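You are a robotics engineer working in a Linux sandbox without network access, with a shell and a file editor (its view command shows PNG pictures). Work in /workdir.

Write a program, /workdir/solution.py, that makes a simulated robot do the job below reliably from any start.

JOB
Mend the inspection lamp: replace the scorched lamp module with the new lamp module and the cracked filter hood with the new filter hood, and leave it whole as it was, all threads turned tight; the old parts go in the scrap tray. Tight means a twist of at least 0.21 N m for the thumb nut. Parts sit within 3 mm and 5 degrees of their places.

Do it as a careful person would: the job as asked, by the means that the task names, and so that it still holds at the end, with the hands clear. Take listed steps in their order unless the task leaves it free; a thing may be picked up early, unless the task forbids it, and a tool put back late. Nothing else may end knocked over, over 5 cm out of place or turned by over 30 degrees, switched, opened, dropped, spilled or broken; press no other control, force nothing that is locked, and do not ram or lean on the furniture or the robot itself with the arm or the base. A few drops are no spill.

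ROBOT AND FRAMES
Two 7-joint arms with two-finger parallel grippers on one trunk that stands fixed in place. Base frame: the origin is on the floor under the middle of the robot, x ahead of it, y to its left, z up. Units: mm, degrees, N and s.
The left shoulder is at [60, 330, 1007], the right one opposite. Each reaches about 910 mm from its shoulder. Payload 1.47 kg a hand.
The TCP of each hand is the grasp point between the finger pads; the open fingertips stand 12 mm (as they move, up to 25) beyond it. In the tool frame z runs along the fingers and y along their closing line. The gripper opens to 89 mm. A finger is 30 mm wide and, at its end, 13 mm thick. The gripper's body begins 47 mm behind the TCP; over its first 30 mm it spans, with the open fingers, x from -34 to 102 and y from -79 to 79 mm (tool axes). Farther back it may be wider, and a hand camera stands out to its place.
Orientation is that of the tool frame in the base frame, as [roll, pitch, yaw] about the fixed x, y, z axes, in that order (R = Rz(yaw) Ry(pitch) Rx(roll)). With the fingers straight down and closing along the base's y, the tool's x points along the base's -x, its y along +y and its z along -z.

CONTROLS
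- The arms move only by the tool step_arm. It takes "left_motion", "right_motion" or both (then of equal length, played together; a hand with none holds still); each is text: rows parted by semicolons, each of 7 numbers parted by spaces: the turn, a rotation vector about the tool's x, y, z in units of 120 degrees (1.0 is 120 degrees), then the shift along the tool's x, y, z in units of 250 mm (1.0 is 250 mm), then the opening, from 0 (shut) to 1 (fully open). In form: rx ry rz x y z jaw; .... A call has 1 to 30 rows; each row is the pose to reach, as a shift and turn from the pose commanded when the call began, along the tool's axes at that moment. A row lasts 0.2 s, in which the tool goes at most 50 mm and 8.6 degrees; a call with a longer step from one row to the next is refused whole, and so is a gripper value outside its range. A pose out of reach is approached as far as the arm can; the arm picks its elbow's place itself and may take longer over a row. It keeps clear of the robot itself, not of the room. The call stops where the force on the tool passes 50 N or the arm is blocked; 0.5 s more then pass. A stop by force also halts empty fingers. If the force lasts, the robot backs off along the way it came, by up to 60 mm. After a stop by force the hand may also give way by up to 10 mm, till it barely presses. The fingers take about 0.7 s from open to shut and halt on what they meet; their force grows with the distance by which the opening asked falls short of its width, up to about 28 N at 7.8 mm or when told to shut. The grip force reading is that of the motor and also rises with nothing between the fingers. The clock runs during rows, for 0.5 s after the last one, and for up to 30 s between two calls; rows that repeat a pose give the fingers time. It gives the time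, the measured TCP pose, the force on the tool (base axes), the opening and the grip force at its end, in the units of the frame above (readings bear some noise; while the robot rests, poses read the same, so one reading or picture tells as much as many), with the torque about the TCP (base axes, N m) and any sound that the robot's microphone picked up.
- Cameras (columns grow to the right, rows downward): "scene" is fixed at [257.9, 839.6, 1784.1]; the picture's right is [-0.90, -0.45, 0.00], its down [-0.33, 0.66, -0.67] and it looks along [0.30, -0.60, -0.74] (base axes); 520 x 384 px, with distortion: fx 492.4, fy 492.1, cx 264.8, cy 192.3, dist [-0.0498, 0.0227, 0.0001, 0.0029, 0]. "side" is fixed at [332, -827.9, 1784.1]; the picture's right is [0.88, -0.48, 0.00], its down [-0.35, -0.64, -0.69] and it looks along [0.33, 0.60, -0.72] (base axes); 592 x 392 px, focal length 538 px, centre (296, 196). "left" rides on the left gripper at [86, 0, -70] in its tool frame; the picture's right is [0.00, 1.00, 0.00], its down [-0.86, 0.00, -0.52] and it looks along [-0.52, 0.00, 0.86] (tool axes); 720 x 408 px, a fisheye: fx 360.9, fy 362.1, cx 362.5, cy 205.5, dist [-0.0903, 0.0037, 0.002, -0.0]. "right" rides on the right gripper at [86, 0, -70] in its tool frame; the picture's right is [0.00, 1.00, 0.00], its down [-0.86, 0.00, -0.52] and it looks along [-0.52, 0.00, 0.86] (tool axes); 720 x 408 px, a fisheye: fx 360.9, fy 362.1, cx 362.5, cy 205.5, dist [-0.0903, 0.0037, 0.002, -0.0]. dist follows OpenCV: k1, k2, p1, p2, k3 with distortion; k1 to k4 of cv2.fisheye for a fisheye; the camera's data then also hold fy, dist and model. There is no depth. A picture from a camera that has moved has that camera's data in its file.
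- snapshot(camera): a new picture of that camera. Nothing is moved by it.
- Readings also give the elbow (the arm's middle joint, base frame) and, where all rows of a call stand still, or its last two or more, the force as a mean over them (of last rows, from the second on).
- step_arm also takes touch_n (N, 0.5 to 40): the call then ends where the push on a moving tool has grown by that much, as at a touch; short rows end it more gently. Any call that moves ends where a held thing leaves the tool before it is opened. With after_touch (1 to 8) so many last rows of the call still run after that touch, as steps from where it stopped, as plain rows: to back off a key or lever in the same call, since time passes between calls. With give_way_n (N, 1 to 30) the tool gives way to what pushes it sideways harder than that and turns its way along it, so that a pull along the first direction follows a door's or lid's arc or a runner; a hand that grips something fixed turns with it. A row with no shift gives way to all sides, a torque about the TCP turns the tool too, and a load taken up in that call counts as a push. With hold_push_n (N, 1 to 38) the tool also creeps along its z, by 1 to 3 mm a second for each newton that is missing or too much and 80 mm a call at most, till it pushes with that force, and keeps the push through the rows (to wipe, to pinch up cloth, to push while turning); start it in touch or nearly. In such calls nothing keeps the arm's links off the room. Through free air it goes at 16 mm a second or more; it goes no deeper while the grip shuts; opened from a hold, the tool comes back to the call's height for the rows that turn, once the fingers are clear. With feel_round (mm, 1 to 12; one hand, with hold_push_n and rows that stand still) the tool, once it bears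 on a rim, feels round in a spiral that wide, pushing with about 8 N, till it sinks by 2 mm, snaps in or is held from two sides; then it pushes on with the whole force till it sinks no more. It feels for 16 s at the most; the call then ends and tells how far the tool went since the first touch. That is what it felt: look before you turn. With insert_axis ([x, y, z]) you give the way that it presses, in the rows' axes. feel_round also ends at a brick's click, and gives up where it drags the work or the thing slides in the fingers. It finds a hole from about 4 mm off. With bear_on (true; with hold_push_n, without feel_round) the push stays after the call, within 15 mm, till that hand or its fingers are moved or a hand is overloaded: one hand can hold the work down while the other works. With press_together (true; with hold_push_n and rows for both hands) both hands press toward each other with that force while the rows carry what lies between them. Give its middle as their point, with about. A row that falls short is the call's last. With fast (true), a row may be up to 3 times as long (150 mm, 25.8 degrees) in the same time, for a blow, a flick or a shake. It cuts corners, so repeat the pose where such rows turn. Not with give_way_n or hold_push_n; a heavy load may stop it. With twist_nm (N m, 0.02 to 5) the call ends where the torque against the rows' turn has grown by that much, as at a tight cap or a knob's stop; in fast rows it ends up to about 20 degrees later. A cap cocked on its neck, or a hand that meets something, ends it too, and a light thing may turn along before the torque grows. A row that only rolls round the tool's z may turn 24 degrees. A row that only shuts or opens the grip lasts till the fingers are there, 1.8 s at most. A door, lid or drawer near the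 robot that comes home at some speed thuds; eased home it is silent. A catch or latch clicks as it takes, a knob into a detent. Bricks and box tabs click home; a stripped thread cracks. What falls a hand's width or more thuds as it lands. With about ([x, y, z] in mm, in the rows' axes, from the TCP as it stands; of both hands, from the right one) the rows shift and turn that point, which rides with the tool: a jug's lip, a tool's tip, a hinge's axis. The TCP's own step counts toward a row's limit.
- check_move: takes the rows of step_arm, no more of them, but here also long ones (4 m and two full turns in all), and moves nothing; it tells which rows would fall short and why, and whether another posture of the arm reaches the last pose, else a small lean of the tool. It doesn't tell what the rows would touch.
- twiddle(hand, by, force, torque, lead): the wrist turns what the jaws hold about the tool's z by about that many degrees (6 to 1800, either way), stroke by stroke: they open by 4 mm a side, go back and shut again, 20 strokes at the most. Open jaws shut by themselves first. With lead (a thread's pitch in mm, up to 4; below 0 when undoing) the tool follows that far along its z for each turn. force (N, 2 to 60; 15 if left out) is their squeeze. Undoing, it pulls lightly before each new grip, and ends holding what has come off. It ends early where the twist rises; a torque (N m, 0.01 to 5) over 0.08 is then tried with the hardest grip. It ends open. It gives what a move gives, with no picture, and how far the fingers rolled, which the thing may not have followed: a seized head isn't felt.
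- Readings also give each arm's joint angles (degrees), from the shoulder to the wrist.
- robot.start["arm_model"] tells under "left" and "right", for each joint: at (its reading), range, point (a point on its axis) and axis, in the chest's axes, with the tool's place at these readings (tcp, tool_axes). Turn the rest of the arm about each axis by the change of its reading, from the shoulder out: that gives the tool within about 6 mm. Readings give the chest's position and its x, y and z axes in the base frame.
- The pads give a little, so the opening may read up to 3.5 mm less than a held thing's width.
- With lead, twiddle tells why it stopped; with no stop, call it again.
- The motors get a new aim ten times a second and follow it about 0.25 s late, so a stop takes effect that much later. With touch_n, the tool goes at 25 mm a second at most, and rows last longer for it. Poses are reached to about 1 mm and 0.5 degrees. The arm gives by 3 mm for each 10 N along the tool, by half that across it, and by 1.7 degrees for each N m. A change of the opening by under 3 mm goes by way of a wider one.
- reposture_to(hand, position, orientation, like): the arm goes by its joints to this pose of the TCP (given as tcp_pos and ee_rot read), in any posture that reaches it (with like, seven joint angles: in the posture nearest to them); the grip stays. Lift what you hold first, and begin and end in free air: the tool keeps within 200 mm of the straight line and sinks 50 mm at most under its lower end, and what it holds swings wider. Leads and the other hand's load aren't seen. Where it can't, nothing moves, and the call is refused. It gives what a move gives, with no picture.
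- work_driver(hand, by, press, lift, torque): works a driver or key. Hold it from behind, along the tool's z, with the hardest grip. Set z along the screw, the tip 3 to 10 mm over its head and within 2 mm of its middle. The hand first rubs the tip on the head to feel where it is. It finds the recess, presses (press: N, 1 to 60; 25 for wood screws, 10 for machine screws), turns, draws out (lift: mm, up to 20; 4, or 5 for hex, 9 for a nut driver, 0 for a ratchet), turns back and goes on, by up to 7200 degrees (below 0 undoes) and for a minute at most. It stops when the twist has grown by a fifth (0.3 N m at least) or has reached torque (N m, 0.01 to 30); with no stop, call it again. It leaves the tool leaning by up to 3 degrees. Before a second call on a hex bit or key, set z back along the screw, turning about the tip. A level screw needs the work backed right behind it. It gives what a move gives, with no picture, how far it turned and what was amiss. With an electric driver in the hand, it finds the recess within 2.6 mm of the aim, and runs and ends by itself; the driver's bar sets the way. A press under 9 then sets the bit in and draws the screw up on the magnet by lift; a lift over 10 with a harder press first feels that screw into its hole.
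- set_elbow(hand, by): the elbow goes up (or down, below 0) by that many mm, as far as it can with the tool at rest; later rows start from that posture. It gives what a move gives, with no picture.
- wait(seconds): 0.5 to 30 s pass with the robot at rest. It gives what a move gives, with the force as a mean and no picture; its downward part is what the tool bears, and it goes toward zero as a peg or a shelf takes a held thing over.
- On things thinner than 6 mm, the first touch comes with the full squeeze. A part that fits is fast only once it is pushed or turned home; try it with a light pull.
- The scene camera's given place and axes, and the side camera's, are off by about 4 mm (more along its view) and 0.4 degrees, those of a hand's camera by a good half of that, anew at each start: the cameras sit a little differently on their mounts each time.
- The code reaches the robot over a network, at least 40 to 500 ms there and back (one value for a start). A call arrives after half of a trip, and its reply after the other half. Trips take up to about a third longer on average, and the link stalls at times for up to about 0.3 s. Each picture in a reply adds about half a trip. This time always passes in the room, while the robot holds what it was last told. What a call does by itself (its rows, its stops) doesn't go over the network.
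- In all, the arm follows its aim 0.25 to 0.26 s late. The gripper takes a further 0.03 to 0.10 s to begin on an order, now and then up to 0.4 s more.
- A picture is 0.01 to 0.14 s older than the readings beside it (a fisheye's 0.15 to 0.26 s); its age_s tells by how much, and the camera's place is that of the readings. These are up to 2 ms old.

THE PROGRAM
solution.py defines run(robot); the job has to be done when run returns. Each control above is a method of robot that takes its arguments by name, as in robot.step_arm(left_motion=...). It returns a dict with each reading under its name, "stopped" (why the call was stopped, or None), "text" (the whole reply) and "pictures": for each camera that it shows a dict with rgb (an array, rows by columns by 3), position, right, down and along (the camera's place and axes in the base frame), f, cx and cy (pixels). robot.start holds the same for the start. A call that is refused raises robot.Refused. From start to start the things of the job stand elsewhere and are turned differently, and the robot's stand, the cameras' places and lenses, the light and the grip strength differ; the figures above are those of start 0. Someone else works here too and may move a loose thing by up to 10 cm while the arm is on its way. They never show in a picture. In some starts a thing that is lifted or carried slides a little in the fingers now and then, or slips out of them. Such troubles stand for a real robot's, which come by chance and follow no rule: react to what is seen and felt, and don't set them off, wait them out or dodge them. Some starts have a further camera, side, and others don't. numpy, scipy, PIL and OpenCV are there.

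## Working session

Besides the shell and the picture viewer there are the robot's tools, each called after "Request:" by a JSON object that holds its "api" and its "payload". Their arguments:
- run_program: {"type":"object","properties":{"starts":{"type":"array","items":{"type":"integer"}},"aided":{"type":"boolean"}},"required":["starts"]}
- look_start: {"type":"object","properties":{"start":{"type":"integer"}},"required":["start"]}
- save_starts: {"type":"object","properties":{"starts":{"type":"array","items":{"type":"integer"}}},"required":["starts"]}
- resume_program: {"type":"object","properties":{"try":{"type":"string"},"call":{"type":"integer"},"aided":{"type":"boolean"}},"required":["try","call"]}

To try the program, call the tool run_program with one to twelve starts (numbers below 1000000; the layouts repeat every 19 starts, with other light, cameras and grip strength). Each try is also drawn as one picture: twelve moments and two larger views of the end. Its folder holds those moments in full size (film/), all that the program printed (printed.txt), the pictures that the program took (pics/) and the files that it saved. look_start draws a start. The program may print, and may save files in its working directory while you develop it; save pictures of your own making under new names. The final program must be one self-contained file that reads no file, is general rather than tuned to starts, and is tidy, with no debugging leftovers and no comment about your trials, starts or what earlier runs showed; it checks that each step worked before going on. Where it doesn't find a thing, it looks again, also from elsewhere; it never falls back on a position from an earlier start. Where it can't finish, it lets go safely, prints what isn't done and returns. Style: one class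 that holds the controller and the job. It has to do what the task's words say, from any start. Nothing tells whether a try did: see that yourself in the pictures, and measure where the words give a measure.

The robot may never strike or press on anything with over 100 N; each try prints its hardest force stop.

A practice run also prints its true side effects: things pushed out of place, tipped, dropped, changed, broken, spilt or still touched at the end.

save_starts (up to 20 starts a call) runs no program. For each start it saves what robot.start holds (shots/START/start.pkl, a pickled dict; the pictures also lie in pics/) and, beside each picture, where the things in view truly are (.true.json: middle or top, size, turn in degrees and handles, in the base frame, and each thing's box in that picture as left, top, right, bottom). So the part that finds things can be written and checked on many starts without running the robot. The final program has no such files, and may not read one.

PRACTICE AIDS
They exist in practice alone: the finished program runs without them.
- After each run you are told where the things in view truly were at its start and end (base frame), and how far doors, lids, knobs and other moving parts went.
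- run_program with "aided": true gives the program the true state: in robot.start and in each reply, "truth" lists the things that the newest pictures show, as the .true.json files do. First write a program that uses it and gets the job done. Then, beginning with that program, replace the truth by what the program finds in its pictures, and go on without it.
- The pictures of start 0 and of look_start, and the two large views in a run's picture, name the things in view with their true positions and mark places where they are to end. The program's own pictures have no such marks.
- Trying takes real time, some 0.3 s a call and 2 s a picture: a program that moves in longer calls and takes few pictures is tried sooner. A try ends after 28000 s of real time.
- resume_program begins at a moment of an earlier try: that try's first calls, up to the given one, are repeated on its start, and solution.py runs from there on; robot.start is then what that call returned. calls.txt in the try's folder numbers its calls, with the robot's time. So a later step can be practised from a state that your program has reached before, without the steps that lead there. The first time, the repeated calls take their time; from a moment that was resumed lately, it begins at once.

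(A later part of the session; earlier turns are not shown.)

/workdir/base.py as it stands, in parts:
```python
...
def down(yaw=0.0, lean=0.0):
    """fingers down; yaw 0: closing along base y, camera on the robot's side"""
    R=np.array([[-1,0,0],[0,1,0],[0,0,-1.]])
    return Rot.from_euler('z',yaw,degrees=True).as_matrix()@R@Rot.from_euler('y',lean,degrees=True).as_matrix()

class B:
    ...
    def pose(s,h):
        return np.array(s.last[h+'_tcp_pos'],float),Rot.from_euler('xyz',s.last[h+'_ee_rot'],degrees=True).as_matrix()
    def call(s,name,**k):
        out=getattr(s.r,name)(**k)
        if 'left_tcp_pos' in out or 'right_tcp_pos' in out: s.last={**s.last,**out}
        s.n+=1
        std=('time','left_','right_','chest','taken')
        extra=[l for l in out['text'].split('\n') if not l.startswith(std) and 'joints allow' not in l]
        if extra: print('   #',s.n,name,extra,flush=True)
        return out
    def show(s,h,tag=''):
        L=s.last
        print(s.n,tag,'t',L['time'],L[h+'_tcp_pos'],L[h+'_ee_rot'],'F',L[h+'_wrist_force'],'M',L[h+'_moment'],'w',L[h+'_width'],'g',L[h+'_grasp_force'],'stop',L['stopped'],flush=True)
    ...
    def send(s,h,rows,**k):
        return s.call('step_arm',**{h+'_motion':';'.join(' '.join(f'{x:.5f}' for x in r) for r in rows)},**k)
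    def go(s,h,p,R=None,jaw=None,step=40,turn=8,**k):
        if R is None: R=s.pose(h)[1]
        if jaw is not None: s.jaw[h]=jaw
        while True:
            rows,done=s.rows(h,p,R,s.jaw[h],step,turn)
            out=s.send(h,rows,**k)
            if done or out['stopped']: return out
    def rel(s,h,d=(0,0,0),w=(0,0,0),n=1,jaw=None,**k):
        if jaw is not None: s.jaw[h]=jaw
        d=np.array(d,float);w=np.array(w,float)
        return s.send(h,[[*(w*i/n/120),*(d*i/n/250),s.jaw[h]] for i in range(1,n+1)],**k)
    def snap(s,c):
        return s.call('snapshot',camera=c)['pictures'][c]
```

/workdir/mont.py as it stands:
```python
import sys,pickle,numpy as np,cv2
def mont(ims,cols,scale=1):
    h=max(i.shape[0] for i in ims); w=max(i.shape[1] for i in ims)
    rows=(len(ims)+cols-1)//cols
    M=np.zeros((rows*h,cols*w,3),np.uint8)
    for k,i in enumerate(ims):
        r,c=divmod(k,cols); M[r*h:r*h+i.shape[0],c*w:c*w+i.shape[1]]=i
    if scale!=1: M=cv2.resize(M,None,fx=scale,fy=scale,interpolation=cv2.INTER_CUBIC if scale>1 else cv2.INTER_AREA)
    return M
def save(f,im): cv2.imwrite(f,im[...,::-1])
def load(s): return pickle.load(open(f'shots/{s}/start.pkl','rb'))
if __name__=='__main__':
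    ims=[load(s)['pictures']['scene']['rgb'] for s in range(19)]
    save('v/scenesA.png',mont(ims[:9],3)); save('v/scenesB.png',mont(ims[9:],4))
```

```bash
cd /workdir; cut -c1-330 runs/003_start18/printed.txt | head -40; ls runs/003_start18/pics; python3 - <<'E'
import cv2,glob,numpy as np
fs=sorted(glob.glob('/workdir/runs/003_start18/pics/*left.png'))[1:]
ims=[cv2.resize(cv2.imread(f)[::-1,::-1],None,fx=1.4,fy=1.4,interpolation=cv2.INTER_CUBIC) for f in fs]
from mont import mont
cv2.imwrite('v/a.png',mont(ims,2))
E
```

```text
2  t 3.6 [561.3, 119.2, 959.6] [179.9, 34.8, 170.0] F [-0.1, -0.6, -0.4] M [0.0, 0.04, 0.0] w 89.1 g 0.0 stop None
4  t 5.2 [599.6, 60.6, 1010.5] [179.7, 45.3, 169.9] F [0.2, 0.1, 0.5] M [0.02, 0.05, 0.02] w 89.1 g 0.0 stop None
6  t 7.9 [447.8, 330.6, 900.4] [-179.5, -0.2, 179.8] F [0.0, 0.2, 1.0] M [0.02, 0.05, 0.01] w 89.1 g 0.1 stop None
8 pre t 11.1 [451.4, 329.4, 773.9] [179.6, 0.1, 179.8] F [-0.5, 0.2, -0.4] M [0.0, 0.02, -0.03] w 89.1 g 0.1 stop None
   # 9 step_arm ["stopped in row 3 (left hand): the force on the tool changed by as much as was asked; the commanded pose now lies on the row's line, as far along as the tool got"]
9 touch 1 t 12.4 [452.4, 330.2, 770.8] [179.6, 0.1, 179.8] F [-0.5, 0.6, 0.6] M [0.02, 0.02, -0.01] w 89.1 g 0.0 stop stopped in row 3 (left hand): the force on the tool changed by as much as was asked; the commanded pose now lies on the row's line, as far along as the tool got
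12 pre t 16.0 [450.7, 330.3, 775.1] [-179.9, 0.2, -179.7] F [0.2, -0.5, 0.5] M [0.0, -0.01, 0.02] w 67.0 g 0.2 stop None
   # 13 step_arm ["stopped in row 5 (left hand): the force on the tool changed by as much as was asked; the commanded pose now lies on the row's line, as far along as the tool got"]
13 touch 0.75 t 17.7 [451.1, 329.5, 769.8] [-179.9, 0.3, -179.7] F [0.4, -0.7, -0.9] M [-0.03, -0.01, 0.03] w 67.0 g 0.0 stop stopped in row 5 (left hand): the force on the tool changed by as much as was asked; the commanded pose now lies on the row's line, as far along as the tool got
16 pre t 21.2 [450.2, 330.3, 775.4] [-179.8, -0.1, -179.8] F [0.8, 0.3, -0.2] M [-0.01, 0.05, -0.02] w 52.8 g 0.0 stop None
   # 17 step_arm ["stopped in row 8 (left hand): the force on the tool changed by as much as was asked; the commanded pose now lies on the row's line, as far along as the tool got"]
17 touch 0.6 t 23.6 [450.7, 330.3, 762.5] [-179.9, -0.1, -179.7] F [-0.6, -0.9, 1.0] M [0.03, -0.01, 0.01] w 52.8 g 0.0 stop stopped in row 8 (left hand): the force on the tool changed by as much as was asked; the commanded pose now lies on the row's line, as far along as the tool got
20 pre t 27.1 [450.6, 329.8, 774.3] [-179.9, -0.1, 179.7] F [0.0, 0.1, -0.7] M [-0.01, 0.03, -0.01] w 40.1 g 0.0 stop None
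   # 21 step_arm ["stopped in row 7 (left hand): the force on the tool changed by as much as was asked; the commanded pose now lies on the row's line, as far along as the tool got"]
21 touch 0.45 t 29.2 [450.3, 329.9, 764.3] [-179.9, -0.1, 179.7] F [-0.1, -0.5, 0.3] M [0.0, -0.01, 0.02] w 40.1 g 0.0 stop stopped in row 7 (left hand): the force on the tool changed by as much as was asked; the commanded pose now lies on the row's line, as far along as the tool got
24 pre t 32.4 [449.5, 330.0, 775.4] [179.8, 0.2, -180.0] F [-0.1, -0.5, -0.8] M [-0.01, 0.01, 0.02] w 28.8 g 0.0 stop None
   # 25 step_arm ["stopped in row 7 (left hand): the force on the tool changed by as much as was asked; the commanded pose now lies on the row's line, as far along as the tool got"]
25 touch 0.33 t 34.5 [450.0, 329.3, 765.0] [179.8, 0.1, -180.0] F [-0.2, -0.1, 1.4] M [-0.03, 0.0, -0.02] w 28.8 g 0.0 stop stopped in row 7 (left hand): the force on the tool changed by as much as was asked; the commanded pose now lies on the row's line, as far along as the tool got
28 pre t 38.0 [449.6, 329.6, 776.4] [179.7, 0.2, -180.0] F [0.1, -0.3, -0.8] M [0.0, 0.01, 0.0] w 0.0 g 22.2 stop None
   # 29 step_arm ["stopped in row 7 (left hand): the force on the tool changed by as much as was asked; the commanded pose now lies on the row's line, as far along as the tool got"]
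29 touch 0.0 t 40.1 [450.5, 329.3, 764.6] [179.8, 0.1, -180.0] F [-0.3, 0.5, -0.2] M [0.0, 0.03, -0.01] w 0.0 g 22.5 stop stopped in row 7 (left hand): the force on the tool changed by as much as was asked; the commanded pose now lies on the row's line, as far along as the tool got
32  t 42.8 [451.9, 329.7, 899.8] [179.9, 0.1, -179.8] F [0.5, 0.2, -0.3] M [-0.03, -0.03, 0.02] w 49.4 g 0.0 stop None
33  t 45.3 [528.2, 12.7, 898.5] [179.7, -0.2, 179.9] F [0.1, -0.3, 0.5] M [0.01, 0.02, 0.02] w 49.4 g 0.1 stop None
34  t 46.3 [529.5, 13.6, 870.9] [-179.8, 0.2, 179.9] F [0.1, 0.5, -0.5] M [-0.03, 0.03, -0.02] w 49.4 g 0.1 stop None
   # 36 check_move ['left hand would fall short: row 1 (row 1: joint 1 at its end (1 is at the shoulder); short by 119.0 mm and 0.0 degrees; no clear posture reaches the last pose from here)']
{'stopped': None, 'text': 'left hand would fall short: row 1 (row 1: joint 1 at its end (1 is at the shoulder); short by 119.0 mm and 0.0 degrees; no clear posture reaches the last pose from here)', 'left hand would fall short': 'row 1 (row 1: joint 1 at its end (1 is at the shoulder); short by 119.0 mm and 0.0 degrees; no clear
000_left.json
000_left.png
000_right.json
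000_right.png
000_scene.json
000_scene.png
000_side.json
000_side.png
003_left.json
003_left.png
006_left.json
006_left.png
038_left.json
038_left.png
043_left.json
043_left.png
```

View /workdir/v/a.png

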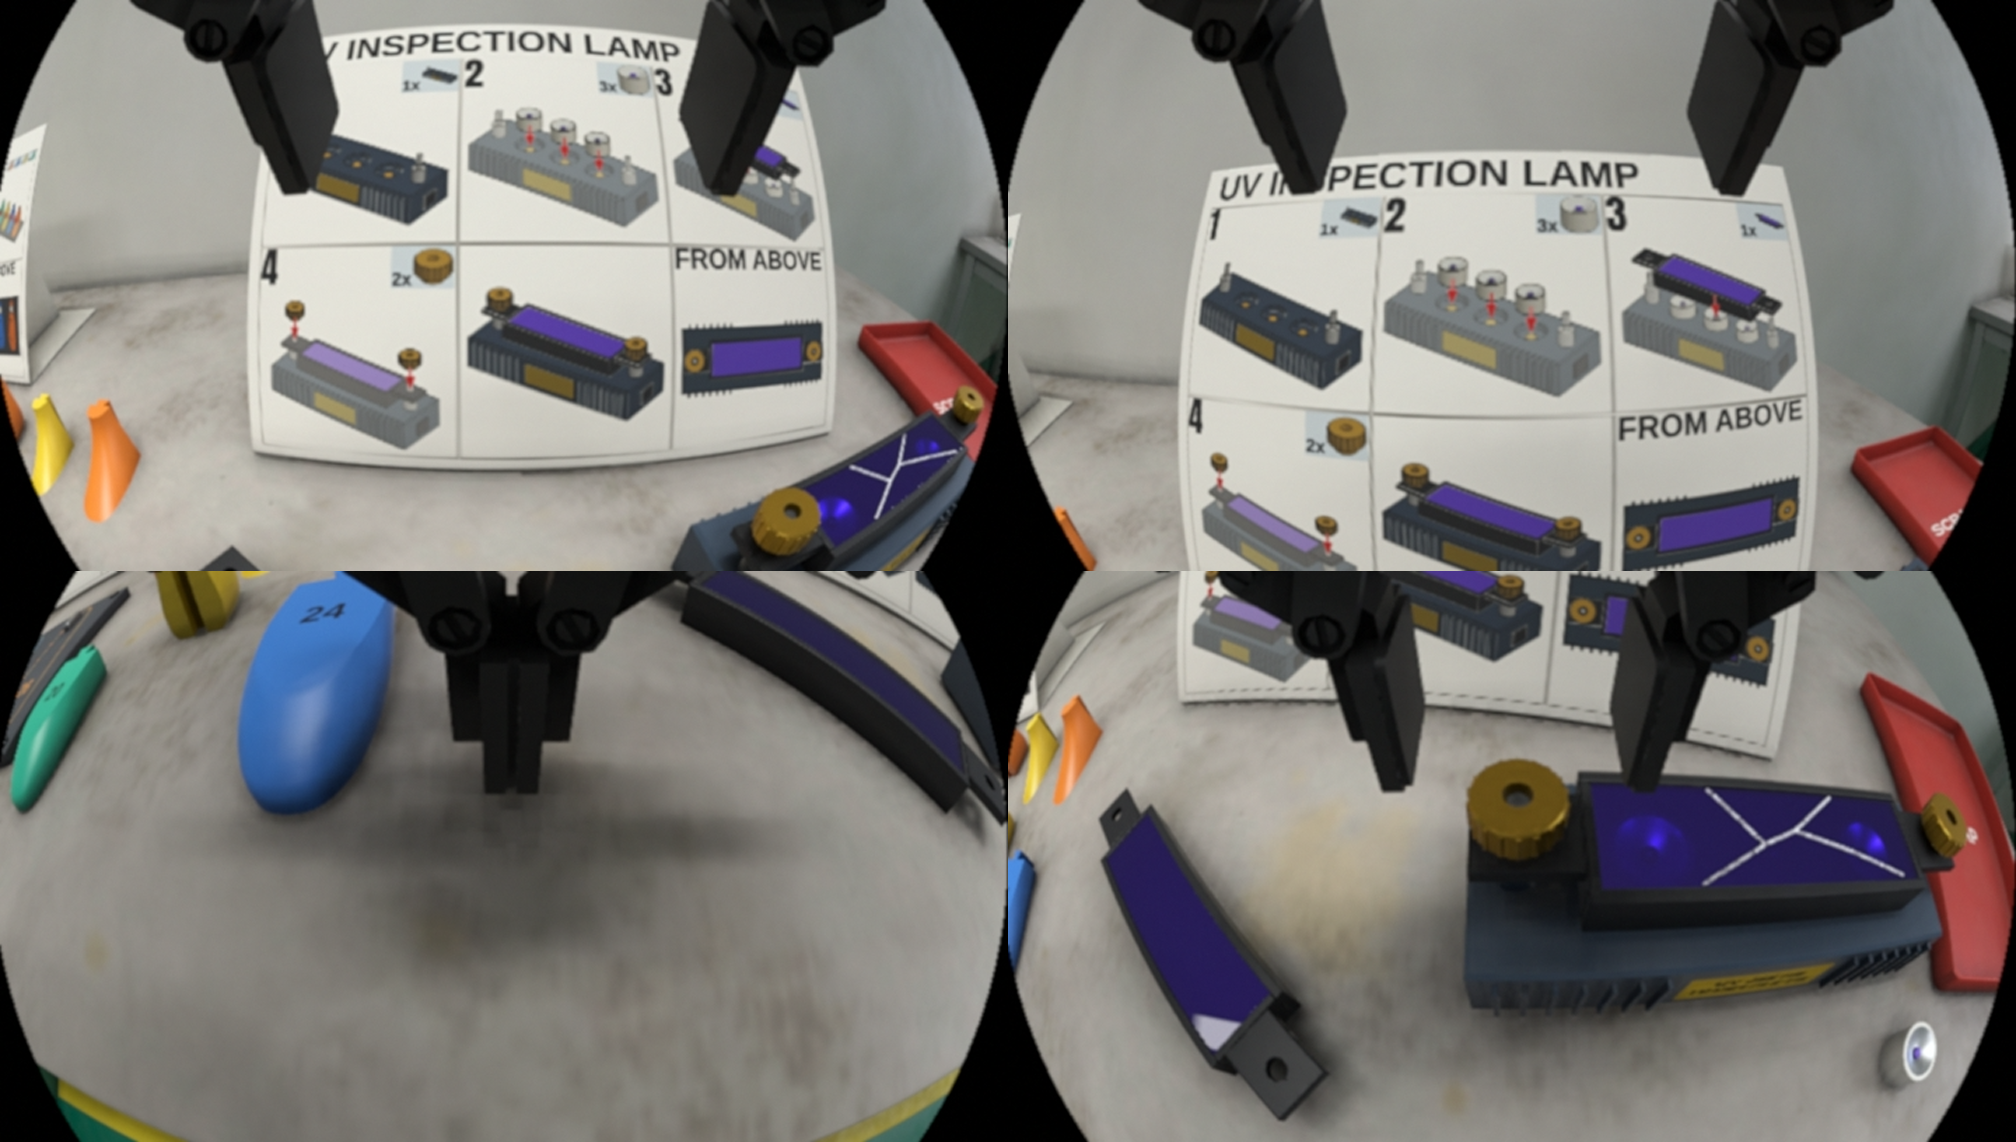

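```bash
cd /workdir; cat > solution.py <<'E'
import sys,os
sys.path.insert(0,'/workdir')
from base import *
def run(robot):
    b=B(robot); h='left'
    b.go('right',[400,-380,1050])
    C=list(b.pose(h))
    def goC(p,R,jaw=0.55,step=40,hold=0,tag=''):
        p0,R0=C
        d=R0.T@(np.array(p)-p0); w=Rot.from_matrix(R0.T@R).as_rotvec(degrees=True)
        n=max(1,int(np.ceil(max(np.linalg.norm(d)/step,np.linalg.norm(w)/8))))
        rows=[[*(w*i/n/120),*(d*i/n/250),jaw] for i in range(1,n+1)]
        rows+=[rows[-1]]*hold
        b.send(h,rows); C[:]=[np.array(p,float),R]
        pm,Rm=b.pose(h)
        print(tag,b.last['time'],np.round(p,1),'err',np.round(pm-p,1),np.round(Rot.from_matrix(Rm@R.T).as_rotvec(degrees=True),2))
    P=np.array([530,13,900.])
    goC(P,down(0)); 
    for i in range(3): goC(P,down(0),tag='hold')
    o=b.call('wait',seconds=2); b.show(h)
    for d in ([0.3,0,0],[0.6,0,0],[1,0,0],[2,0,0],[3,0,0],[2,0,0],[1,0,0],[0,0,0],[0,1,0],[0,2,0],[0,0,0],[0,0,-5],[0,0,-10],[0,0,-15],[0,0,-20],[0,0,0],[50,0,0],[0,0,0],[-50,0,0],[0,0,0],[0,50,0],[0,0,0],[0,-50,0],[0,0,0],[0,0,50],[0,0,0],[0,0,50],[0,0,0]):
        goC(P+d,down(0))
    for y in (-45,-90,0,45,0): goC(P,down(y),tag=f'yaw{y}')
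    for i in range(3):
        goC(P+[0,0,50],down(0),step=10); goC(P,down(0),step=10,hold=2,tag='slow')
    b.jaw[h]=0.55
    b.go(h,[530,13,870],down(0)); b.go(h,[530,13,837.5],down(0),step=10); b.go(h,[530,13,837.5],down(0)); b.show(h); b.snap(h)
    o=b.call('twiddle',hand=h,by=-360,force=25,lead=-1.0); print(o['text']); b.snap(h)
    o=b.call('twiddle',hand=h,by=-720,force=25,lead=-1.0); b.show(h); b.snap(h)
E
```

```text
(no output)
```

Request:
{"api": "run_program", "payload": {"starts": [18], "aided": true}}

```text
start 18: the program ran to its end; ended at 153 s after 53 calls; force stops 0; side effects: none; picture: runs/004_start18/film.png
truly, at the start (base frame, mm): filter hood middle [517.0, 180.0, 751.0], turned -129.0 degrees; lamp module middle [437.0, -188.0, 751.0], turned 71.0 degrees; thumb nut middle [530.0, 13.0, 819.0], turned -90.0 degrees; thumb nut middle [530.0, -183.0, 819.0], turned -90.0 degrees; cracked filter hood middle [530.0, -85.0, 799.0], turned -90.0 degrees; tray top [585.0, -332.0, 744.0], turned -102.0 degrees; scrap tray middle [585.0, -332.0, 752.0], turned -102.0 degrees; lamp housing middle [530.0, -85.0, 782.0], turned -90.0 degrees; lamp leaflet middle [757.0, 46.0, 873.0], turned -99.0 degrees
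truly, at the end (base frame, mm): filter hood middle [517.0, 180.0, 751.0], turned -129.0 degrees; lamp module middle [437.0, -188.0, 751.0], turned 71.0 degrees; thumb nut middle [530.0, 13.0, 823.0], turned -90.0 degrees; thumb nut middle [530.0, -183.0, 819.0], turned -90.0 degrees; cracked filter hood middle [530.0, -85.0, 799.0], turned -90.0 degrees; tray top [585.0, -332.0, 744.0], turned -102.0 degrees; lamp housing middle [530.0, -85.0, 782.0], turned -90.0 degrees; lamp leaflet middle [757.0, 46.0, 873.0], turned -99.0 degrees; scrap tray middle [585.0, -332.0, 752.0], turned -102.0 degrees; blue last forepart middle [496.0, 395.0, 751.0], turned -180.0 degrees; orange instep block middle [655.0, 395.0, 763.0], turned -180.0 degrees
3. 900.] err [-1.  -0.7 -0.2] [-0.1 -0.   0. ]
 29.8 [530.  13. 900.] err [-0.2 -0.6  0.1] [0.1 0.  0. ]
 30.9 [530. -37. 900.] err [-0.6 -0.7 -0.8] [0.1 0.  0. ]
 31.9 [530.  13. 900.] err [-0.3  0.7 -0.1] [-0.1 -0.   0. ]
 33.2 [530.  13. 950.] err [-0.1  0.2  0.7] [-0. -0.  0.]
 34.2 [530.  13. 900.] err [-0.3 -0.3  1. ] [-0. -0.  0.]
 35.3 [530.  13. 950.] err [-1.2 -0.4 -1.6] [0.1 0.  0.1]
 36.4 [530.  13. 900.] err [-0.4 -0.5  0.8] [-0. -0.  0.]
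yaw-45 38.5 [530.  13. 900.] err [ 0.  -0.4  0. ] [-0.07 -0.07 -0.1 ]
   # 36 step_arm ['left hand out of reach, approached as far as the arm can: row 4 (row 4: joint 7 at its end (1 is at the shoulder); short by 0.0 mm and 5.0 degrees)']
yaw-90 40.0 [530.  13. 900.] err [0.5 0.1 0.2] [-0.3  -0.05 19.9 ]
yaw0 43.1 [530.  13. 900.] err [ 0.3 -0.1 -0.9] [ 0.2   0.03 19.7 ]
yaw45 44.9 [530.  13. 900.] err [ 0.6 -0.5 -0.8] [ 0.08 -0.06 19.7 ]
yaw0 46.8 [530.  13. 900.] err [ 0.  -0.2 -0.5] [-0.1  -0.02 19.5 ]
 48.5 [530.  13. 950.] err [-0.1  0.4  0.9] [-0.1  -0.02 19.7 ]
slow 51.4 [530.  13. 900.] err [-0.2  0.  -0.4] [-0.1  -0.02 19.7 ]
 53.2 [530.  13. 950.] err [-0.4 -0.5 -0.4] [-0.1  -0.02 19.7 ]
slow 56.1 [530.  13. 900.] err [ 0.8  0.2 -0.3] [-0.1  -0.02 19.7 ]
 57.8 [530.  13. 950.] err [ 0.6  0.  -0.2] [-0.1  -0.02 19.7 ]
slow 59.9 [530.  13. 900.] err [ 0.8 -0.5 -0.2] [-0.1  -0.02 19.7 ]
48  t 63.5 [530.5, 13.3, 837.0] [-180.0, 0.0, 180.0] F [0.2, -0.1, 0.1] M [0.01, -0.03, -0.01] w 48.8 g 0.0 stop None
   # 50 twiddle ['fingers rolled: -360.0', 'strokes: 3']
time: 88.5
left_tcp_pos: [529.2, 13.2, 838.2]
left_ee_rot: [-179.9, 0.2, -0.2]
left_wrist_force: [-0.5, -0.5, -0.2]
left_mean force: [0.03, -0.13, 0.11]
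left_moment: [0.0, 0.02, -0.01]
left_width: 41.7
left_grasp_force: 0.1
left_joint angles: [-20.5, 56.4, 73.3, 99.1, -57.3, 71.3, 67.6]
left_elbow: [310.3, 372.3, 1158.2]
right_tcp_pos: [399.9, -379.5, 1051.0]
right_ee_rot: [-180.0, 0.0, -180.0]
right_wrist_force: [-0.5, -0.3, -0.3]
right_mean force: [0.05, -0.18, -0.2]
right_moment: [-0.03, 0.01, 0.01]
right_width: 88.7
right_grasp_force: 0.1
right_joint angles: [71.0, -55.6, -50.0, 125.0, -39.6, 96.3, -148.2]
right_elbow: [25.5, -552.6, 1199.8]
chest position: [-0.1, 0.1, 1006.9]
chest axes: [[1.0, 0.0, 0.0], [0.0, 1.0, 0.0], [0.0, 0.0, 1.0]]
fingers rolled: -360.0
strokes: 3
   # 52 twiddle ['fingers rolled: -720.0', 'strokes: 6']
52  t 152.6 [529.3, 13.3, 841.0] [179.9, 0.8, 0.0] F [-0.7, -0.2, -0.2] M [-0.02, 0.02, 0.01] w 41.7 g 0.0 stop None
```

```bash
cd /workdir; cut -c1-430 runs/004_start18/printed.txt; ls runs/004_start18/pics
```

```text
 3.8 [530.  13. 900.] err [ 1.4 -0.3 -1.1] [ 0.1  0.1 -0. ]
hold 4.6 [530.  13. 900.] err [ 1.2 -0.1 -0.7] [-0. -0.  0.]
hold 5.5 [530.  13. 900.] err [ 1.3 -0.1 -0.7] [-0. -0.  0.]
hold 6.4 [530.  13. 900.] err [ 1.3 -0.1 -0.7] [-0. -0.  0.]
6  t 9.1 [531.3, 12.9, 899.3] [-180.0, 0.0, -180.0] F [-0.2, -0.3, 0.7] M [0.04, 0.01, 0.0] w 48.8 g 0.1 stop None
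 9.9 [530.3  13.  900. ] err [ 1.  -0.1 -0.7] [-0. -0.  0.]
 10.8 [530.6  13.  900. ] err [ 0.7 -0.1 -0.7] [-0. -0.  0.]
 11.7 [531.  13. 900.] err [ 0.3 -0.1 -0.7] [-0. -0.  0.]
 12.5 [532.  13. 900.] err [ 0.3  0.2 -0.8] [-0. -0.  0.]
 13.4 [533.  13. 900.] err [ 0.7 -0.6 -0.9] [-0. -0.  0.]
 14.3 [532.  13. 900.] err [0.2 0.2 0.2] [-0. -0.  0.]
 15.2 [531.  13. 900.] err [ 0.  -0.2 -0.3] [-0. -0.  0.]
 16.0 [530.  13. 900.] err [ 0.  -0.7 -0.3] [-0. -0.  0.]
 16.9 [530.  14. 900.] err [-0.3 -0.2 -0.4] [-0. -0.  0.]
 17.8 [530.  15. 900.] err [ 0.5 -0.2 -0.3] [-0. -0.  0.]
 18.7 [530.  13. 900.] err [ 0.3 -0.3  0.3] [-0. -0.  0.]
 19.6 [530.  13. 895.] err [ 0.   0.6 -0.2] [-0. -0.  0.]
 20.4 [530.  13. 890.] err [-0.1  0.5 -0.4] [0.1 0.  0.1]
 21.3 [530.  13. 885.] err [-0.2 -0.3 -0.4] [-0. -0.  0.]
 22.2 [530.  13. 880.] err [ 0.2 -0.4  0. ] [-0. -0.  0.]
 23.1 [530.  13. 900.] err [-0.2  0.5 -0.9] [-0. -0.  0.]
 24.1 [580.  13. 900.] err [ 0.2 -0.3 -0.8] [-0.   0.1  0. ]
 25.4 [530.  13. 900.] err [-0.3 -0.6 -0.3] [-0. -0.  0.]
 26.6 [480.  13. 900.] err [ 0.   0.1 -0.2] [ 0.  -0.1  0.1]
 27.7 [530.  13. 900.] err [-0.1 -0.5  0.2] [-0.   0.1  0. ]
 28.8 [530.  63. 900.] err [-1.  -0.7 -0.2] [-0.1 -0.   0. ]
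 29.8 [530.  13. 900.] err [-0.2 -0.6  0.1] [0.1 0.  0. ]
 30.9 [530. -37. 900.] err [-0.6 -0.7 -0.8] [0.1 0.  0. ]
 31.9 [530.  13. 900.] err [-0.3  0.7 -0.1] [-0.1 -0.   0. ]
 33.2 [530.  13. 950.] err [-0.1  0.2  0.7] [-0. -0.  0.]
 34.2 [530.  13. 900.] err [-0.3 -0.3  1. ] [-0. -0.  0.]
 35.3 [530.  13. 950.] err [-1.2 -0.4 -1.6] [0.1 0.  0.1]
 36.4 [530.  13. 900.] err [-0.4 -0.5  0.8] [-0. -0.  0.]
yaw-45 38.5 [530.  13. 900.] err [ 0.  -0.4  0. ] [-0.07 -0.07 -0.1 ]
   # 36 step_arm ['left hand out of reach, approached as far as the arm can: row 4 (row 4: joint 7 at its end (1 is at the shoulder); short by 0.0 mm and 5.0 degrees)']
yaw-90 40.0 [530.  13. 900.] err [0.5 0.1 0.2] [-0.3  -0.05 19.9 ]
yaw0 43.1 [530.  13. 900.] err [ 0.3 -0.1 -0.9] [ 0.2   0.03 19.7 ]
yaw45 44.9 [530.  13. 900.] err [ 0.6 -0.5 -0.8] [ 0.08 -0.06 19.7 ]
yaw0 46.8 [530.  13. 900.] err [ 0.  -0.2 -0.5] [-0.1  -0.02 19.5 ]
 48.5 [530.  13. 950.] err [-0.1  0.4  0.9] [-0.1  -0.02 19.7 ]
slow 51.4 [530.  13. 900.] err [-0.2  0.  -0.4] [-0.1  -0.02 19.7 ]
 53.2 [530.  13. 950.] err [-0.4 -0.5 -0.4] [-0.1  -0.02 19.7 ]
slow 56.1 [530.  13. 900.] err [ 0.8  0.2 -0.3] [-0.1  -0.02 19.7 ]
 57.8 [530.  13. 950.] err [ 0.6  0.  -0.2] [-0.1  -0.02 19.7 ]
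slow 59.9 [530.  13. 900.] err [ 0.8 -0.5 -0.2] [-0.1  -0.02 19.7 ]
48  t 63.5 [530.5, 13.3, 837.0] [-180.0, 0.0, 180.0] F [0.2, -0.1, 0.1] M [0.01, -0.03, -0.01] w 48.8 g 0.0 stop None
   # 50 twiddle ['fingers rolled: -360.0', 'strokes: 3']
time: 88.5
left_tcp_pos: [529.2, 13.2, 838.2]
left_ee_rot: [-179.9, 0.2, -0.2]
left_wrist_force: [-0.5, -0.5, -0.2]
left_mean force: [0.03, -0.13, 0.11]
left_moment: [0.0, 0.02, -0.01]
left_width: 41.7
left_grasp_force: 0.1
left_joint angles: [-20.5, 56.4, 73.3, 99.1, -57.3, 71.3, 67.6]
left_elbow: [310.3, 372.3, 1158.2]
right_tcp_pos: [399.9, -379.5, 1051.0]
right_ee_rot: [-180.0, 0.0, -180.0]
right_wrist_force: [-0.5, -0.3, -0.3]
right_mean force: [0.05, -0.18, -0.2]
right_moment: [-0.03, 0.01, 0.01]
right_width: 88.7
right_grasp_force: 0.1
right_joint angles: [71.0, -55.6, -50.0, 125.0, -39.6, 96.3, -148.2]
right_elbow: [25.5, -552.6, 1199.8]
chest position: [-0.1, 0.1, 1006.9]
chest axes: [[1.0, 0.0, 0.0], [0.0, 1.0, 0.0], [0.0, 0.0, 1.0]]
fingers rolled: -360.0
strokes: 3
   # 52 twiddle ['fingers rolled: -720.0', 'strokes: 6']
52  t 152.6 [529.3, 13.3, 841.0] [179.9, 0.8, 0.0] F [-0.7, -0.2, -0.2] M [-0.02, 0.02, 0.01] w 41.7 g 0.0 stop None
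000_left.json
000_left.png
000_right.json
000_right.png
000_scene.json
000_scene.png
000_side.json
000_side.png
060_left.json
060_left.png
063_left.json
063_left.png
066_left.json
066_left.png
```

```bash
cd /workdir; cat > solution.py <<'E'
import sys,os
sys.path.insert(0,'/workdir')
from base import *
def run(robot):
    b=B(robot); h='left'
    print(robot.start['text'])
    for i in range(4):
        o=b.call('twiddle',hand=h,by=-1080,force=25,lead=-1.25); b.show(h); o2=b.call('snapshot',camera=h)
        print([t for t in o2['truth'] if 'nut' in t['name']])
        if b.last[h+'_width']<32: break
    print(o['text'])
E
```

```text
(no output)
```

Request:
{"api": "resume_program", "payload": {"try": "004_start18", "call": 52, "aided": true}}

```text
start 18: the program ran to its end; ended at 350 s after 6 calls; force stops 0; side effects: ul nut0 is still touched; picture: runs/005_start18/film.png
truly, at the start (base frame, mm): filter hood middle [517.0, 180.0, 751.0], turned -129.0 degrees; lamp module middle [437.0, -188.0, 751.0], turned 71.0 degrees; thumb nut middle [530.0, 13.0, 819.0], turned -90.0 degrees; thumb nut middle [530.0, -183.0, 819.0], turned -90.0 degrees; cracked filter hood middle [530.0, -85.0, 799.0], turned -90.0 degrees; tray top [585.0, -332.0, 744.0], turned -102.0 degrees; scrap tray middle [585.0, -332.0, 752.0], turned -102.0 degrees; lamp housing middle [530.0, -85.0, 782.0], turned -90.0 degrees; lamp leaflet middle [757.0, 46.0, 873.0], turned -99.0 degrees
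truly, at the end (base frame, mm): filter hood middle [517.0, 180.0, 751.0], turned -129.0 degrees; lamp module middle [437.0, -188.0, 751.0], turned 71.0 degrees; thumb nut middle [529.0, 13.0, 832.0], turned 103.0 degrees; thumb nut middle [530.0, -182.0, 819.0], turned -90.0 degrees; cracked filter hood middle [530.0, -84.0, 799.0], turned -90.0 degrees; tray top [585.0, -332.0, 744.0], turned -102.0 degrees; lamp housing middle [530.0, -84.0, 782.0], turned -90.0 degrees; lamp leaflet middle [757.0, 46.0, 873.0], turned -99.0 degrees; scrap tray middle [585.0, -332.0, 752.0], turned -102.0 degrees; blue last forepart middle [496.0, 395.0, 751.0], turned -180.0 degrees; orange instep block middle [655.0, 395.0, 763.0], turned -180.0 degrees
 [27.7, -555.1, 1199.5]
chest position: [-0.1, 0.1, 1006.9]
chest axes: [[1.0, 0.0, 0.0], [0.0, 1.0, 0.0], [0.0, 0.0, 1.0]]
fingers rolled: -720.0
strokes: 6
   # 1 twiddle ['fingers rolled: -840.0', 'strokes: 6']
1  t 217.1 [530.0, 13.3, 843.9] [-179.1, 0.0, 121.3] F [-0.9, -0.4, 0.7] M [0.02, 0.0, 0.0] w 42.1 g 0.0 stop None
[{'name': 'thumb nut', 'centre': [530.0, 13.0, 826.0], 'size': [28.0, 28.0, 18.0], 'yaw': 31.0, 'tilt': 0, 'foot_top_z': [817.0, 835.0]}, {'name': 'thumb nut', 'centre': [530.0, -183.0, 819.0], 'size': [28.0, 28.0, 18.0], 'yaw': -90.0, 'tilt': 0, 'foot_top_z': [810.0, 828.0]}]
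   # 3 twiddle ['fingers rolled: -448.0', 'strokes: 6', 'stopped: it turns too hard, or the strokes slip, at about 0.50 N m']
3  t 278.9 [529.9, 13.8, 845.2] [179.1, 1.2, -16.8] F [0.0, 0.2, -0.4] M [-0.01, -0.02, 0.03] w 41.5 g 0.0 stop it turns too hard, or the strokes slip, at about 0.50 N m
[{'name': 'thumb nut', 'centre': [530.0, 14.0, 826.0], 'size': [28.0, 28.0, 18.0], 'yaw': 58.0, 'tilt': 0, 'foot_top_z': [817.0, 835.0]}, {'name': 'thumb nut', 'centre': [530.0, -182.0, 819.0], 'size': [28.0, 28.0, 18.0], 'yaw': -90.0, 'tilt': 0, 'foot_top_z': [810.0, 828.0]}]
   # 5 twiddle ['fingers rolled: -294.0', 'strokes: 8', 'stopped: it has come off its thread and is still held']
5  t 349.2 [529.5, 13.4, 851.3] [178.8, -0.1, -84.5] F [-0.3, 0.7, -0.4] M [-0.02, -0.02, 0.04] w 28.9 g 28.0 stop it has come off its thread and is still held
[{'name': 'thumb nut', 'centre': [529.0, 13.0, 832.0], 'size': [28.0, 28.0, 18.0], 'yaw': 103.0, 'tilt': 1, 'foot_top_z': [823.0, 841.0]}, {'name': 'thumb nut', 'centre': [530.0, -182.0, 819.0], 'size': [28.0, 28.0, 18.0], 'yaw': -90.0, 'tilt': 0, 'foot_top_z': [810.0, 828.0]}]
time: 349.2
left_tcp_pos: [529.5, 13.4, 851.3]
left_ee_rot: [178.8, -0.1, -84.5]
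left_wrist_force: [-0.3, 0.7, -0.4]
left_moment: [-0.02, -0.02, 0.04]
left_width: 28.9
left_grasp_force: 28.0
left_joint angles: [18.2, 27.1, 17.8, 101.6, -8.9, 53.6, -44.8]
left_elbow: [222.1, 259.8, 1245.6]
right_tcp_pos: [399.8, -379.6, 1050.9]
right_ee_rot: [180.0, 0.0, 180.0]
right_wrist_force: [0.8, -0.5, -0.1]
right_moment: [0.0, 0.01, -0.04]
right_width: 88.7
right_grasp_force: 0.0
right_joint angles: [70.8, -55.5, -50.0, 125.0, -39.4, 96.2, -148.3]
right_elbow: [26.1, -552.4, 1203.1]
chest position: [-0.1, 0.1, 1006.9]
chest axes: [[1.0, 0.0, 0.0], [0.0, 1.0, 0.0], [0.0, 0.0, 1.0]]
fingers rolled: -294.0
strokes: 8
stopped: it has come off its thread and is still held
```

```bash
cd /workdir; cut -c1-430 runs/005*/printed.txt; ls runs/005*/pics
```

```text
time: 150.0
left_tcp_pos: [529.2, 13.4, 840.4]
left_ee_rot: [179.5, 1.1, 1.2]
left_wrist_force: [0.1, 0.5, -0.1]
left_mean force: [0.08, -0.04, 0.09]
left_moment: [-0.01, -0.01, -0.01]
left_width: 41.5
left_grasp_force: 0.0
left_joint angles: [8.6, 29.9, 29.0, 102.1, -16.3, 52.9, 45.5]
left_elbow: [239.1, 277.8, 1238.3]
right_tcp_pos: [399.8, -379.6, 1050.9]
right_ee_rot: [180.0, 0.0, 180.0]
right_wrist_force: [-0.1, -1.0, 0.9]
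right_mean force: [-0.14, -0.06, 0.07]
right_moment: [-0.01, -0.02, -0.01]
right_width: 88.7
right_grasp_force: 0.0
right_joint angles: [71.0, -55.6, -50.0, 125.0, -39.5, 96.3, -148.2]
right_elbow: [27.7, -555.1, 1199.5]
chest position: [-0.1, 0.1, 1006.9]
chest axes: [[1.0, 0.0, 0.0], [0.0, 1.0, 0.0], [0.0, 0.0, 1.0]]
fingers rolled: -720.0
strokes: 6
   # 1 twiddle ['fingers rolled: -840.0', 'strokes: 6']
1  t 217.1 [530.0, 13.3, 843.9] [-179.1, 0.0, 121.3] F [-0.9, -0.4, 0.7] M [0.02, 0.0, 0.0] w 42.1 g 0.0 stop None
[{'name': 'thumb nut', 'centre': [530.0, 13.0, 826.0], 'size': [28.0, 28.0, 18.0], 'yaw': 31.0, 'tilt': 0, 'foot_top_z': [817.0, 835.0]}, {'name': 'thumb nut', 'centre': [530.0, -183.0, 819.0], 'size': [28.0, 28.0, 18.0], 'yaw': -90.0, 'tilt': 0, 'foot_top_z': [810.0, 828.0]}]
   # 3 twiddle ['fingers rolled: -448.0', 'strokes: 6', 'stopped: it turns too hard, or the strokes slip, at about 0.50 N m']
3  t 278.9 [529.9, 13.8, 845.2] [179.1, 1.2, -16.8] F [0.0, 0.2, -0.4] M [-0.01, -0.02, 0.03] w 41.5 g 0.0 stop it turns too hard, or the strokes slip, at about 0.50 N m
[{'name': 'thumb nut', 'centre': [530.0, 14.0, 826.0], 'size': [28.0, 28.0, 18.0], 'yaw': 58.0, 'tilt': 0, 'foot_top_z': [817.0, 835.0]}, {'name': 'thumb nut', 'centre': [530.0, -182.0, 819.0], 'size': [28.0, 28.0, 18.0], 'yaw': -90.0, 'tilt': 0, 'foot_top_z': [810.0, 828.0]}]
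   # 5 twiddle ['fingers rolled: -294.0', 'strokes: 8', 'stopped: it has come off its thread and is still held']
5  t 349.2 [529.5, 13.4, 851.3] [178.8, -0.1, -84.5] F [-0.3, 0.7, -0.4] M [-0.02, -0.02, 0.04] w 28.9 g 28.0 stop it has come off its thread and is still held
[{'name': 'thumb nut', 'centre': [529.0, 13.0, 832.0], 'size': [28.0, 28.0, 18.0], 'yaw': 103.0, 'tilt': 1, 'foot_top_z': [823.0, 841.0]}, {'name': 'thumb nut', 'centre': [530.0, -182.0, 819.0], 'size': [28.0, 28.0, 18.0], 'yaw': -90.0, 'tilt': 0, 'foot_top_z': [810.0, 828.0]}]
time: 349.2
left_tcp_pos: [529.5, 13.4, 851.3]
left_ee_rot: [178.8, -0.1, -84.5]
left_wrist_force: [-0.3, 0.7, -0.4]
left_moment: [-0.02, -0.02, 0.04]
left_width: 28.9
left_grasp_force: 28.0
left_joint angles: [18.2, 27.1, 17.8, 101.6, -8.9, 53.6, -44.8]
left_elbow: [222.1, 259.8, 1245.6]
right_tcp_pos: [399.8, -379.6, 1050.9]
right_ee_rot: [180.0, 0.0, 180.0]
right_wrist_force: [0.8, -0.5, -0.1]
right_moment: [0.0, 0.01, -0.04]
right_width: 88.7
right_grasp_force: 0.0
right_joint angles: [70.8, -55.5, -50.0, 125.0, -39.4, 96.2, -148.3]
right_elbow: [26.1, -552.4, 1203.1]
chest position: [-0.1, 0.1, 1006.9]
chest axes: [[1.0, 0.0, 0.0], [0.0, 1.0, 0.0], [0.0, 0.0, 1.0]]
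fingers rolled: -294.0
strokes: 8
stopped: it has come off its thread and is still held
069_left.json
069_left.png
072_left.json
072_left.png
075_left.json
075_left.png
```

```bash
cd /workdir; cat > solution.py <<'E'
import sys,os
sys.path.insert(0,'/workdir')
from base import *
def run(robot):
    b=B(robot); h='right'
    def tr(name='nut'):
        o=b.call('snapshot',camera=h)
        print('   ',[(t['centre'],t['yaw'],t['tilt']) for t in o['truth'] if name in t['name'] or 'housing' in t['name']])
    b.go('left',[400,380,1050])
    N=np.array([530,-183,0.])
    b.go(h,N+[0,0,900],down(-90),jaw=0.45); b.go(h,N+[0,0,900],down(-180)); b.go(h,N+[0,0,900],down(-270)); b.show(h); print(b.last['text'])
    b.go(h,N+[0,0,838],down(-270),step=15); b.go(h,N+[0,0,838],down(-270)); b.show(h)
    tr()
    for k in range(10):
        b.rel(h,jaw=0.22); b.show(h,'grip')
        for q in range(3):
            b.rel(h,(0,0,-1.25/4),(0,0,-90),n=4); b.show(h,'turn')
        print(b.last['right_joint angles'])
        p0=b.pose(h)[0]
        b.rel(h,(0,0,-1.5)); b.show(h,'pull'); 
        f=b.last[h+'_wrist_force'][2]
        b.rel(h,(0,0,1.5))
        if k>=5: tr()
        if k>3 and f>-1.5: break
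        b.rel(h,jaw=0.45); 
        b.rel(h,(0,0,0),(0,0,270),n=12); b.show(h,'back')
    tr()
E
```

```text
(no output)
```

Request:
{"api": "run_program", "payload": {"starts": [18], "aided": true}}

```text
start 18: the program ran to its end; ended at 127 s after 82 calls; force stops 0; side effects: ul nut1 is still touched; picture: runs/006_start18/film.png
truly, at the start (base frame, mm): filter hood middle [517.0, 180.0, 751.0], turned -129.0 degrees; lamp module middle [437.0, -188.0, 751.0], turned 71.0 degrees; thumb nut middle [530.0, 13.0, 819.0], turned -90.0 degrees; thumb nut middle [530.0, -183.0, 819.0], turned -90.0 degrees; cracked filter hood middle [530.0, -85.0, 799.0], turned -90.0 degrees; tray top [585.0, -332.0, 744.0], turned -102.0 degrees; scrap tray middle [585.0, -332.0, 752.0], turned -102.0 degrees; lamp housing middle [530.0, -85.0, 782.0], turned -90.0 degrees; lamp leaflet middle [757.0, 46.0, 873.0], turned -99.0 degrees
truly, at the end (base frame, mm): filter hood middle [517.0, 180.0, 751.0], turned -129.0 degrees; lamp module middle [437.0, -188.0, 751.0], turned 71.0 degrees; thumb nut middle [530.0, 13.0, 819.0], turned -90.0 degrees; thumb nut middle [529.0, -183.0, 827.0], turned -178.0 degrees; cracked filter hood middle [529.0, -85.0, 799.0], turned -90.0 degrees; tray top [585.0, -332.0, 744.0], turned -102.0 degrees; lamp housing middle [529.0, -85.0, 782.0], turned -90.0 degrees; scrap tray middle [585.0, -332.0, 752.0], turned -102.0 degrees; blue last forepart middle [496.0, 395.0, 751.0], turned -180.0 degrees; lamp leaflet middle [757.0, 46.0, 873.0], turned -99.0 degrees; yellow last heel middle [579.0, 485.0, 774.0], turned -180.0 degrees; green last forepart middle [502.0, 570.0, 751.0], turned -180.0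 degrees; orange instep block middle [655.0, 395.0, 763.0], turned -180.0 degrees; yellow instep block middle [659.0, 480.0, 763.0], turned -180.0 degrees; orange last heel middle [686.0, 570.0, 774.0], turned -180.0 degrees
.02, 0.03, 0.0] w 28.2 g 28.1 stop None
59 turn t 97.0 [529.1, -182.8, 844.4] [-180.0, -0.1, 90.3] F [-4.6, 3.1, 0.5] M [0.0, -0.03, -0.03] w 28.2 g 28.1 stop None
60 turn t 98.4 [528.9, -183.0, 844.7] [179.9, 0.1, -179.6] F [-3.5, 2.3, 0.1] M [0.03, -0.02, -0.01] w 28.2 g 28.2 stop None
[126.8, -58.5, -94.1, 116.8, -62.8, 72.9, -122.0]
61 pull t 99.3 [528.9, -183.0, 844.7] [179.9, 0.1, -179.6] F [-2.1, 3.1, -2.4] M [0.05, -0.01, -0.03] w 28.2 g 27.7 stop None
    [([530.0, 13.0, 819.0], -90.0, 0), ([529.0, -183.0, 826.0], 1.0, 0), ([530.0, -85.0, 782.0], -90.0, 0)]
65 back t 105.5 [530.6, -184.3, 844.8] [180.0, -0.1, -90.2] F [-0.6, 0.7, 0.6] M [-0.03, 0.05, 0.01] w 40.2 g 0.0 stop None
66 grip t 107.0 [529.3, -183.4, 844.6] [179.8, -0.1, -89.9] F [-3.0, 0.1, 1.8] M [0.02, 0.03, -0.03] w 28.3 g 27.3 stop None
67 turn t 108.7 [529.4, -183.2, 845.0] [179.8, -0.1, 0.6] F [-2.8, 0.9, 1.1] M [0.0, -0.02, -0.03] w 28.3 g 27.4 stop None
68 turn t 110.1 [528.9, -182.8, 845.2] [179.9, 0.2, 90.7] F [-3.5, 1.5, 0.1] M [0.01, 0.05, -0.01] w 28.3 g 27.6 stop None
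69 turn t 111.6 [528.7, -183.1, 845.5] [179.9, 0.0, -179.5] F [-3.8, 1.6, -1.1] M [-0.04, 0.01, 0.01] w 28.3 g 27.4 stop None
[126.9, -58.5, -94.1, 116.7, -62.6, 73.1, -122.1]
70 pull t 112.5 [528.7, -183.1, 845.5] [179.9, 0.0, -179.5] F [-3.7, 3.4, -1.5] M [0.03, 0.03, -0.02] w 28.3 g 27.9 stop None
    [([530.0, 13.0, 819.0], -90.0, 0), ([529.0, -183.0, 826.0], -89.0, 0), ([530.0, -85.0, 782.0], -90.0, 0)]
74 back t 118.6 [530.0, -184.2, 845.3] [179.9, -0.1, -90.1] F [0.0, 0.2, -0.4] M [0.01, 0.0, 0.01] w 40.1 g 0.1 stop None
75 grip t 120.2 [529.0, -184.2, 845.3] [179.9, -0.1, -89.8] F [-3.2, -0.2, 0.8] M [-0.02, 0.21, -0.01] w 27.9 g 27.7 stop None
76 turn t 121.7 [530.1, -183.5, 845.3] [179.7, -0.2, 0.3] F [-1.0, 0.8, 0.1] M [0.0, 0.01, -0.02] w 27.9 g 28.0 stop None
77 turn t 123.2 [529.4, -182.4, 846.4] [-179.9, -0.2, 90.7] F [-3.0, 3.2, 0.8] M [0.07, 0.08, 0.01] w 27.9 g 27.8 stop None
78 turn t 124.7 [528.4, -183.3, 845.7] [-179.9, -0.4, -179.5] F [-5.1, 2.2, -0.1] M [0.06, 0.11, 0.0] w 27.9 g 27.6 stop None
[127.1, -58.6, -94.1, 116.4, -62.3, 73.6, -122.3]
79 pull t 125.5 [528.3, -183.0, 846.4] [-179.8, -0.2, -179.3] F [-5.3, 1.5, -0.3] M [0.07, 0.09, 0.02] w 27.9 g 27.7 stop None
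    [([530.0, 13.0, 819.0], -90.0, 0), ([529.0, -183.0, 827.0], -178.0, 0), ([529.0, -85.0, 782.0], -90.0, 0)]
    [([530.0, 13.0, 819.0], -90.0, 0), ([529.0, -183.0, 827.0], -178.0, 0), ([529.0, -85.0, 782.0], -90.0, 0)]
```

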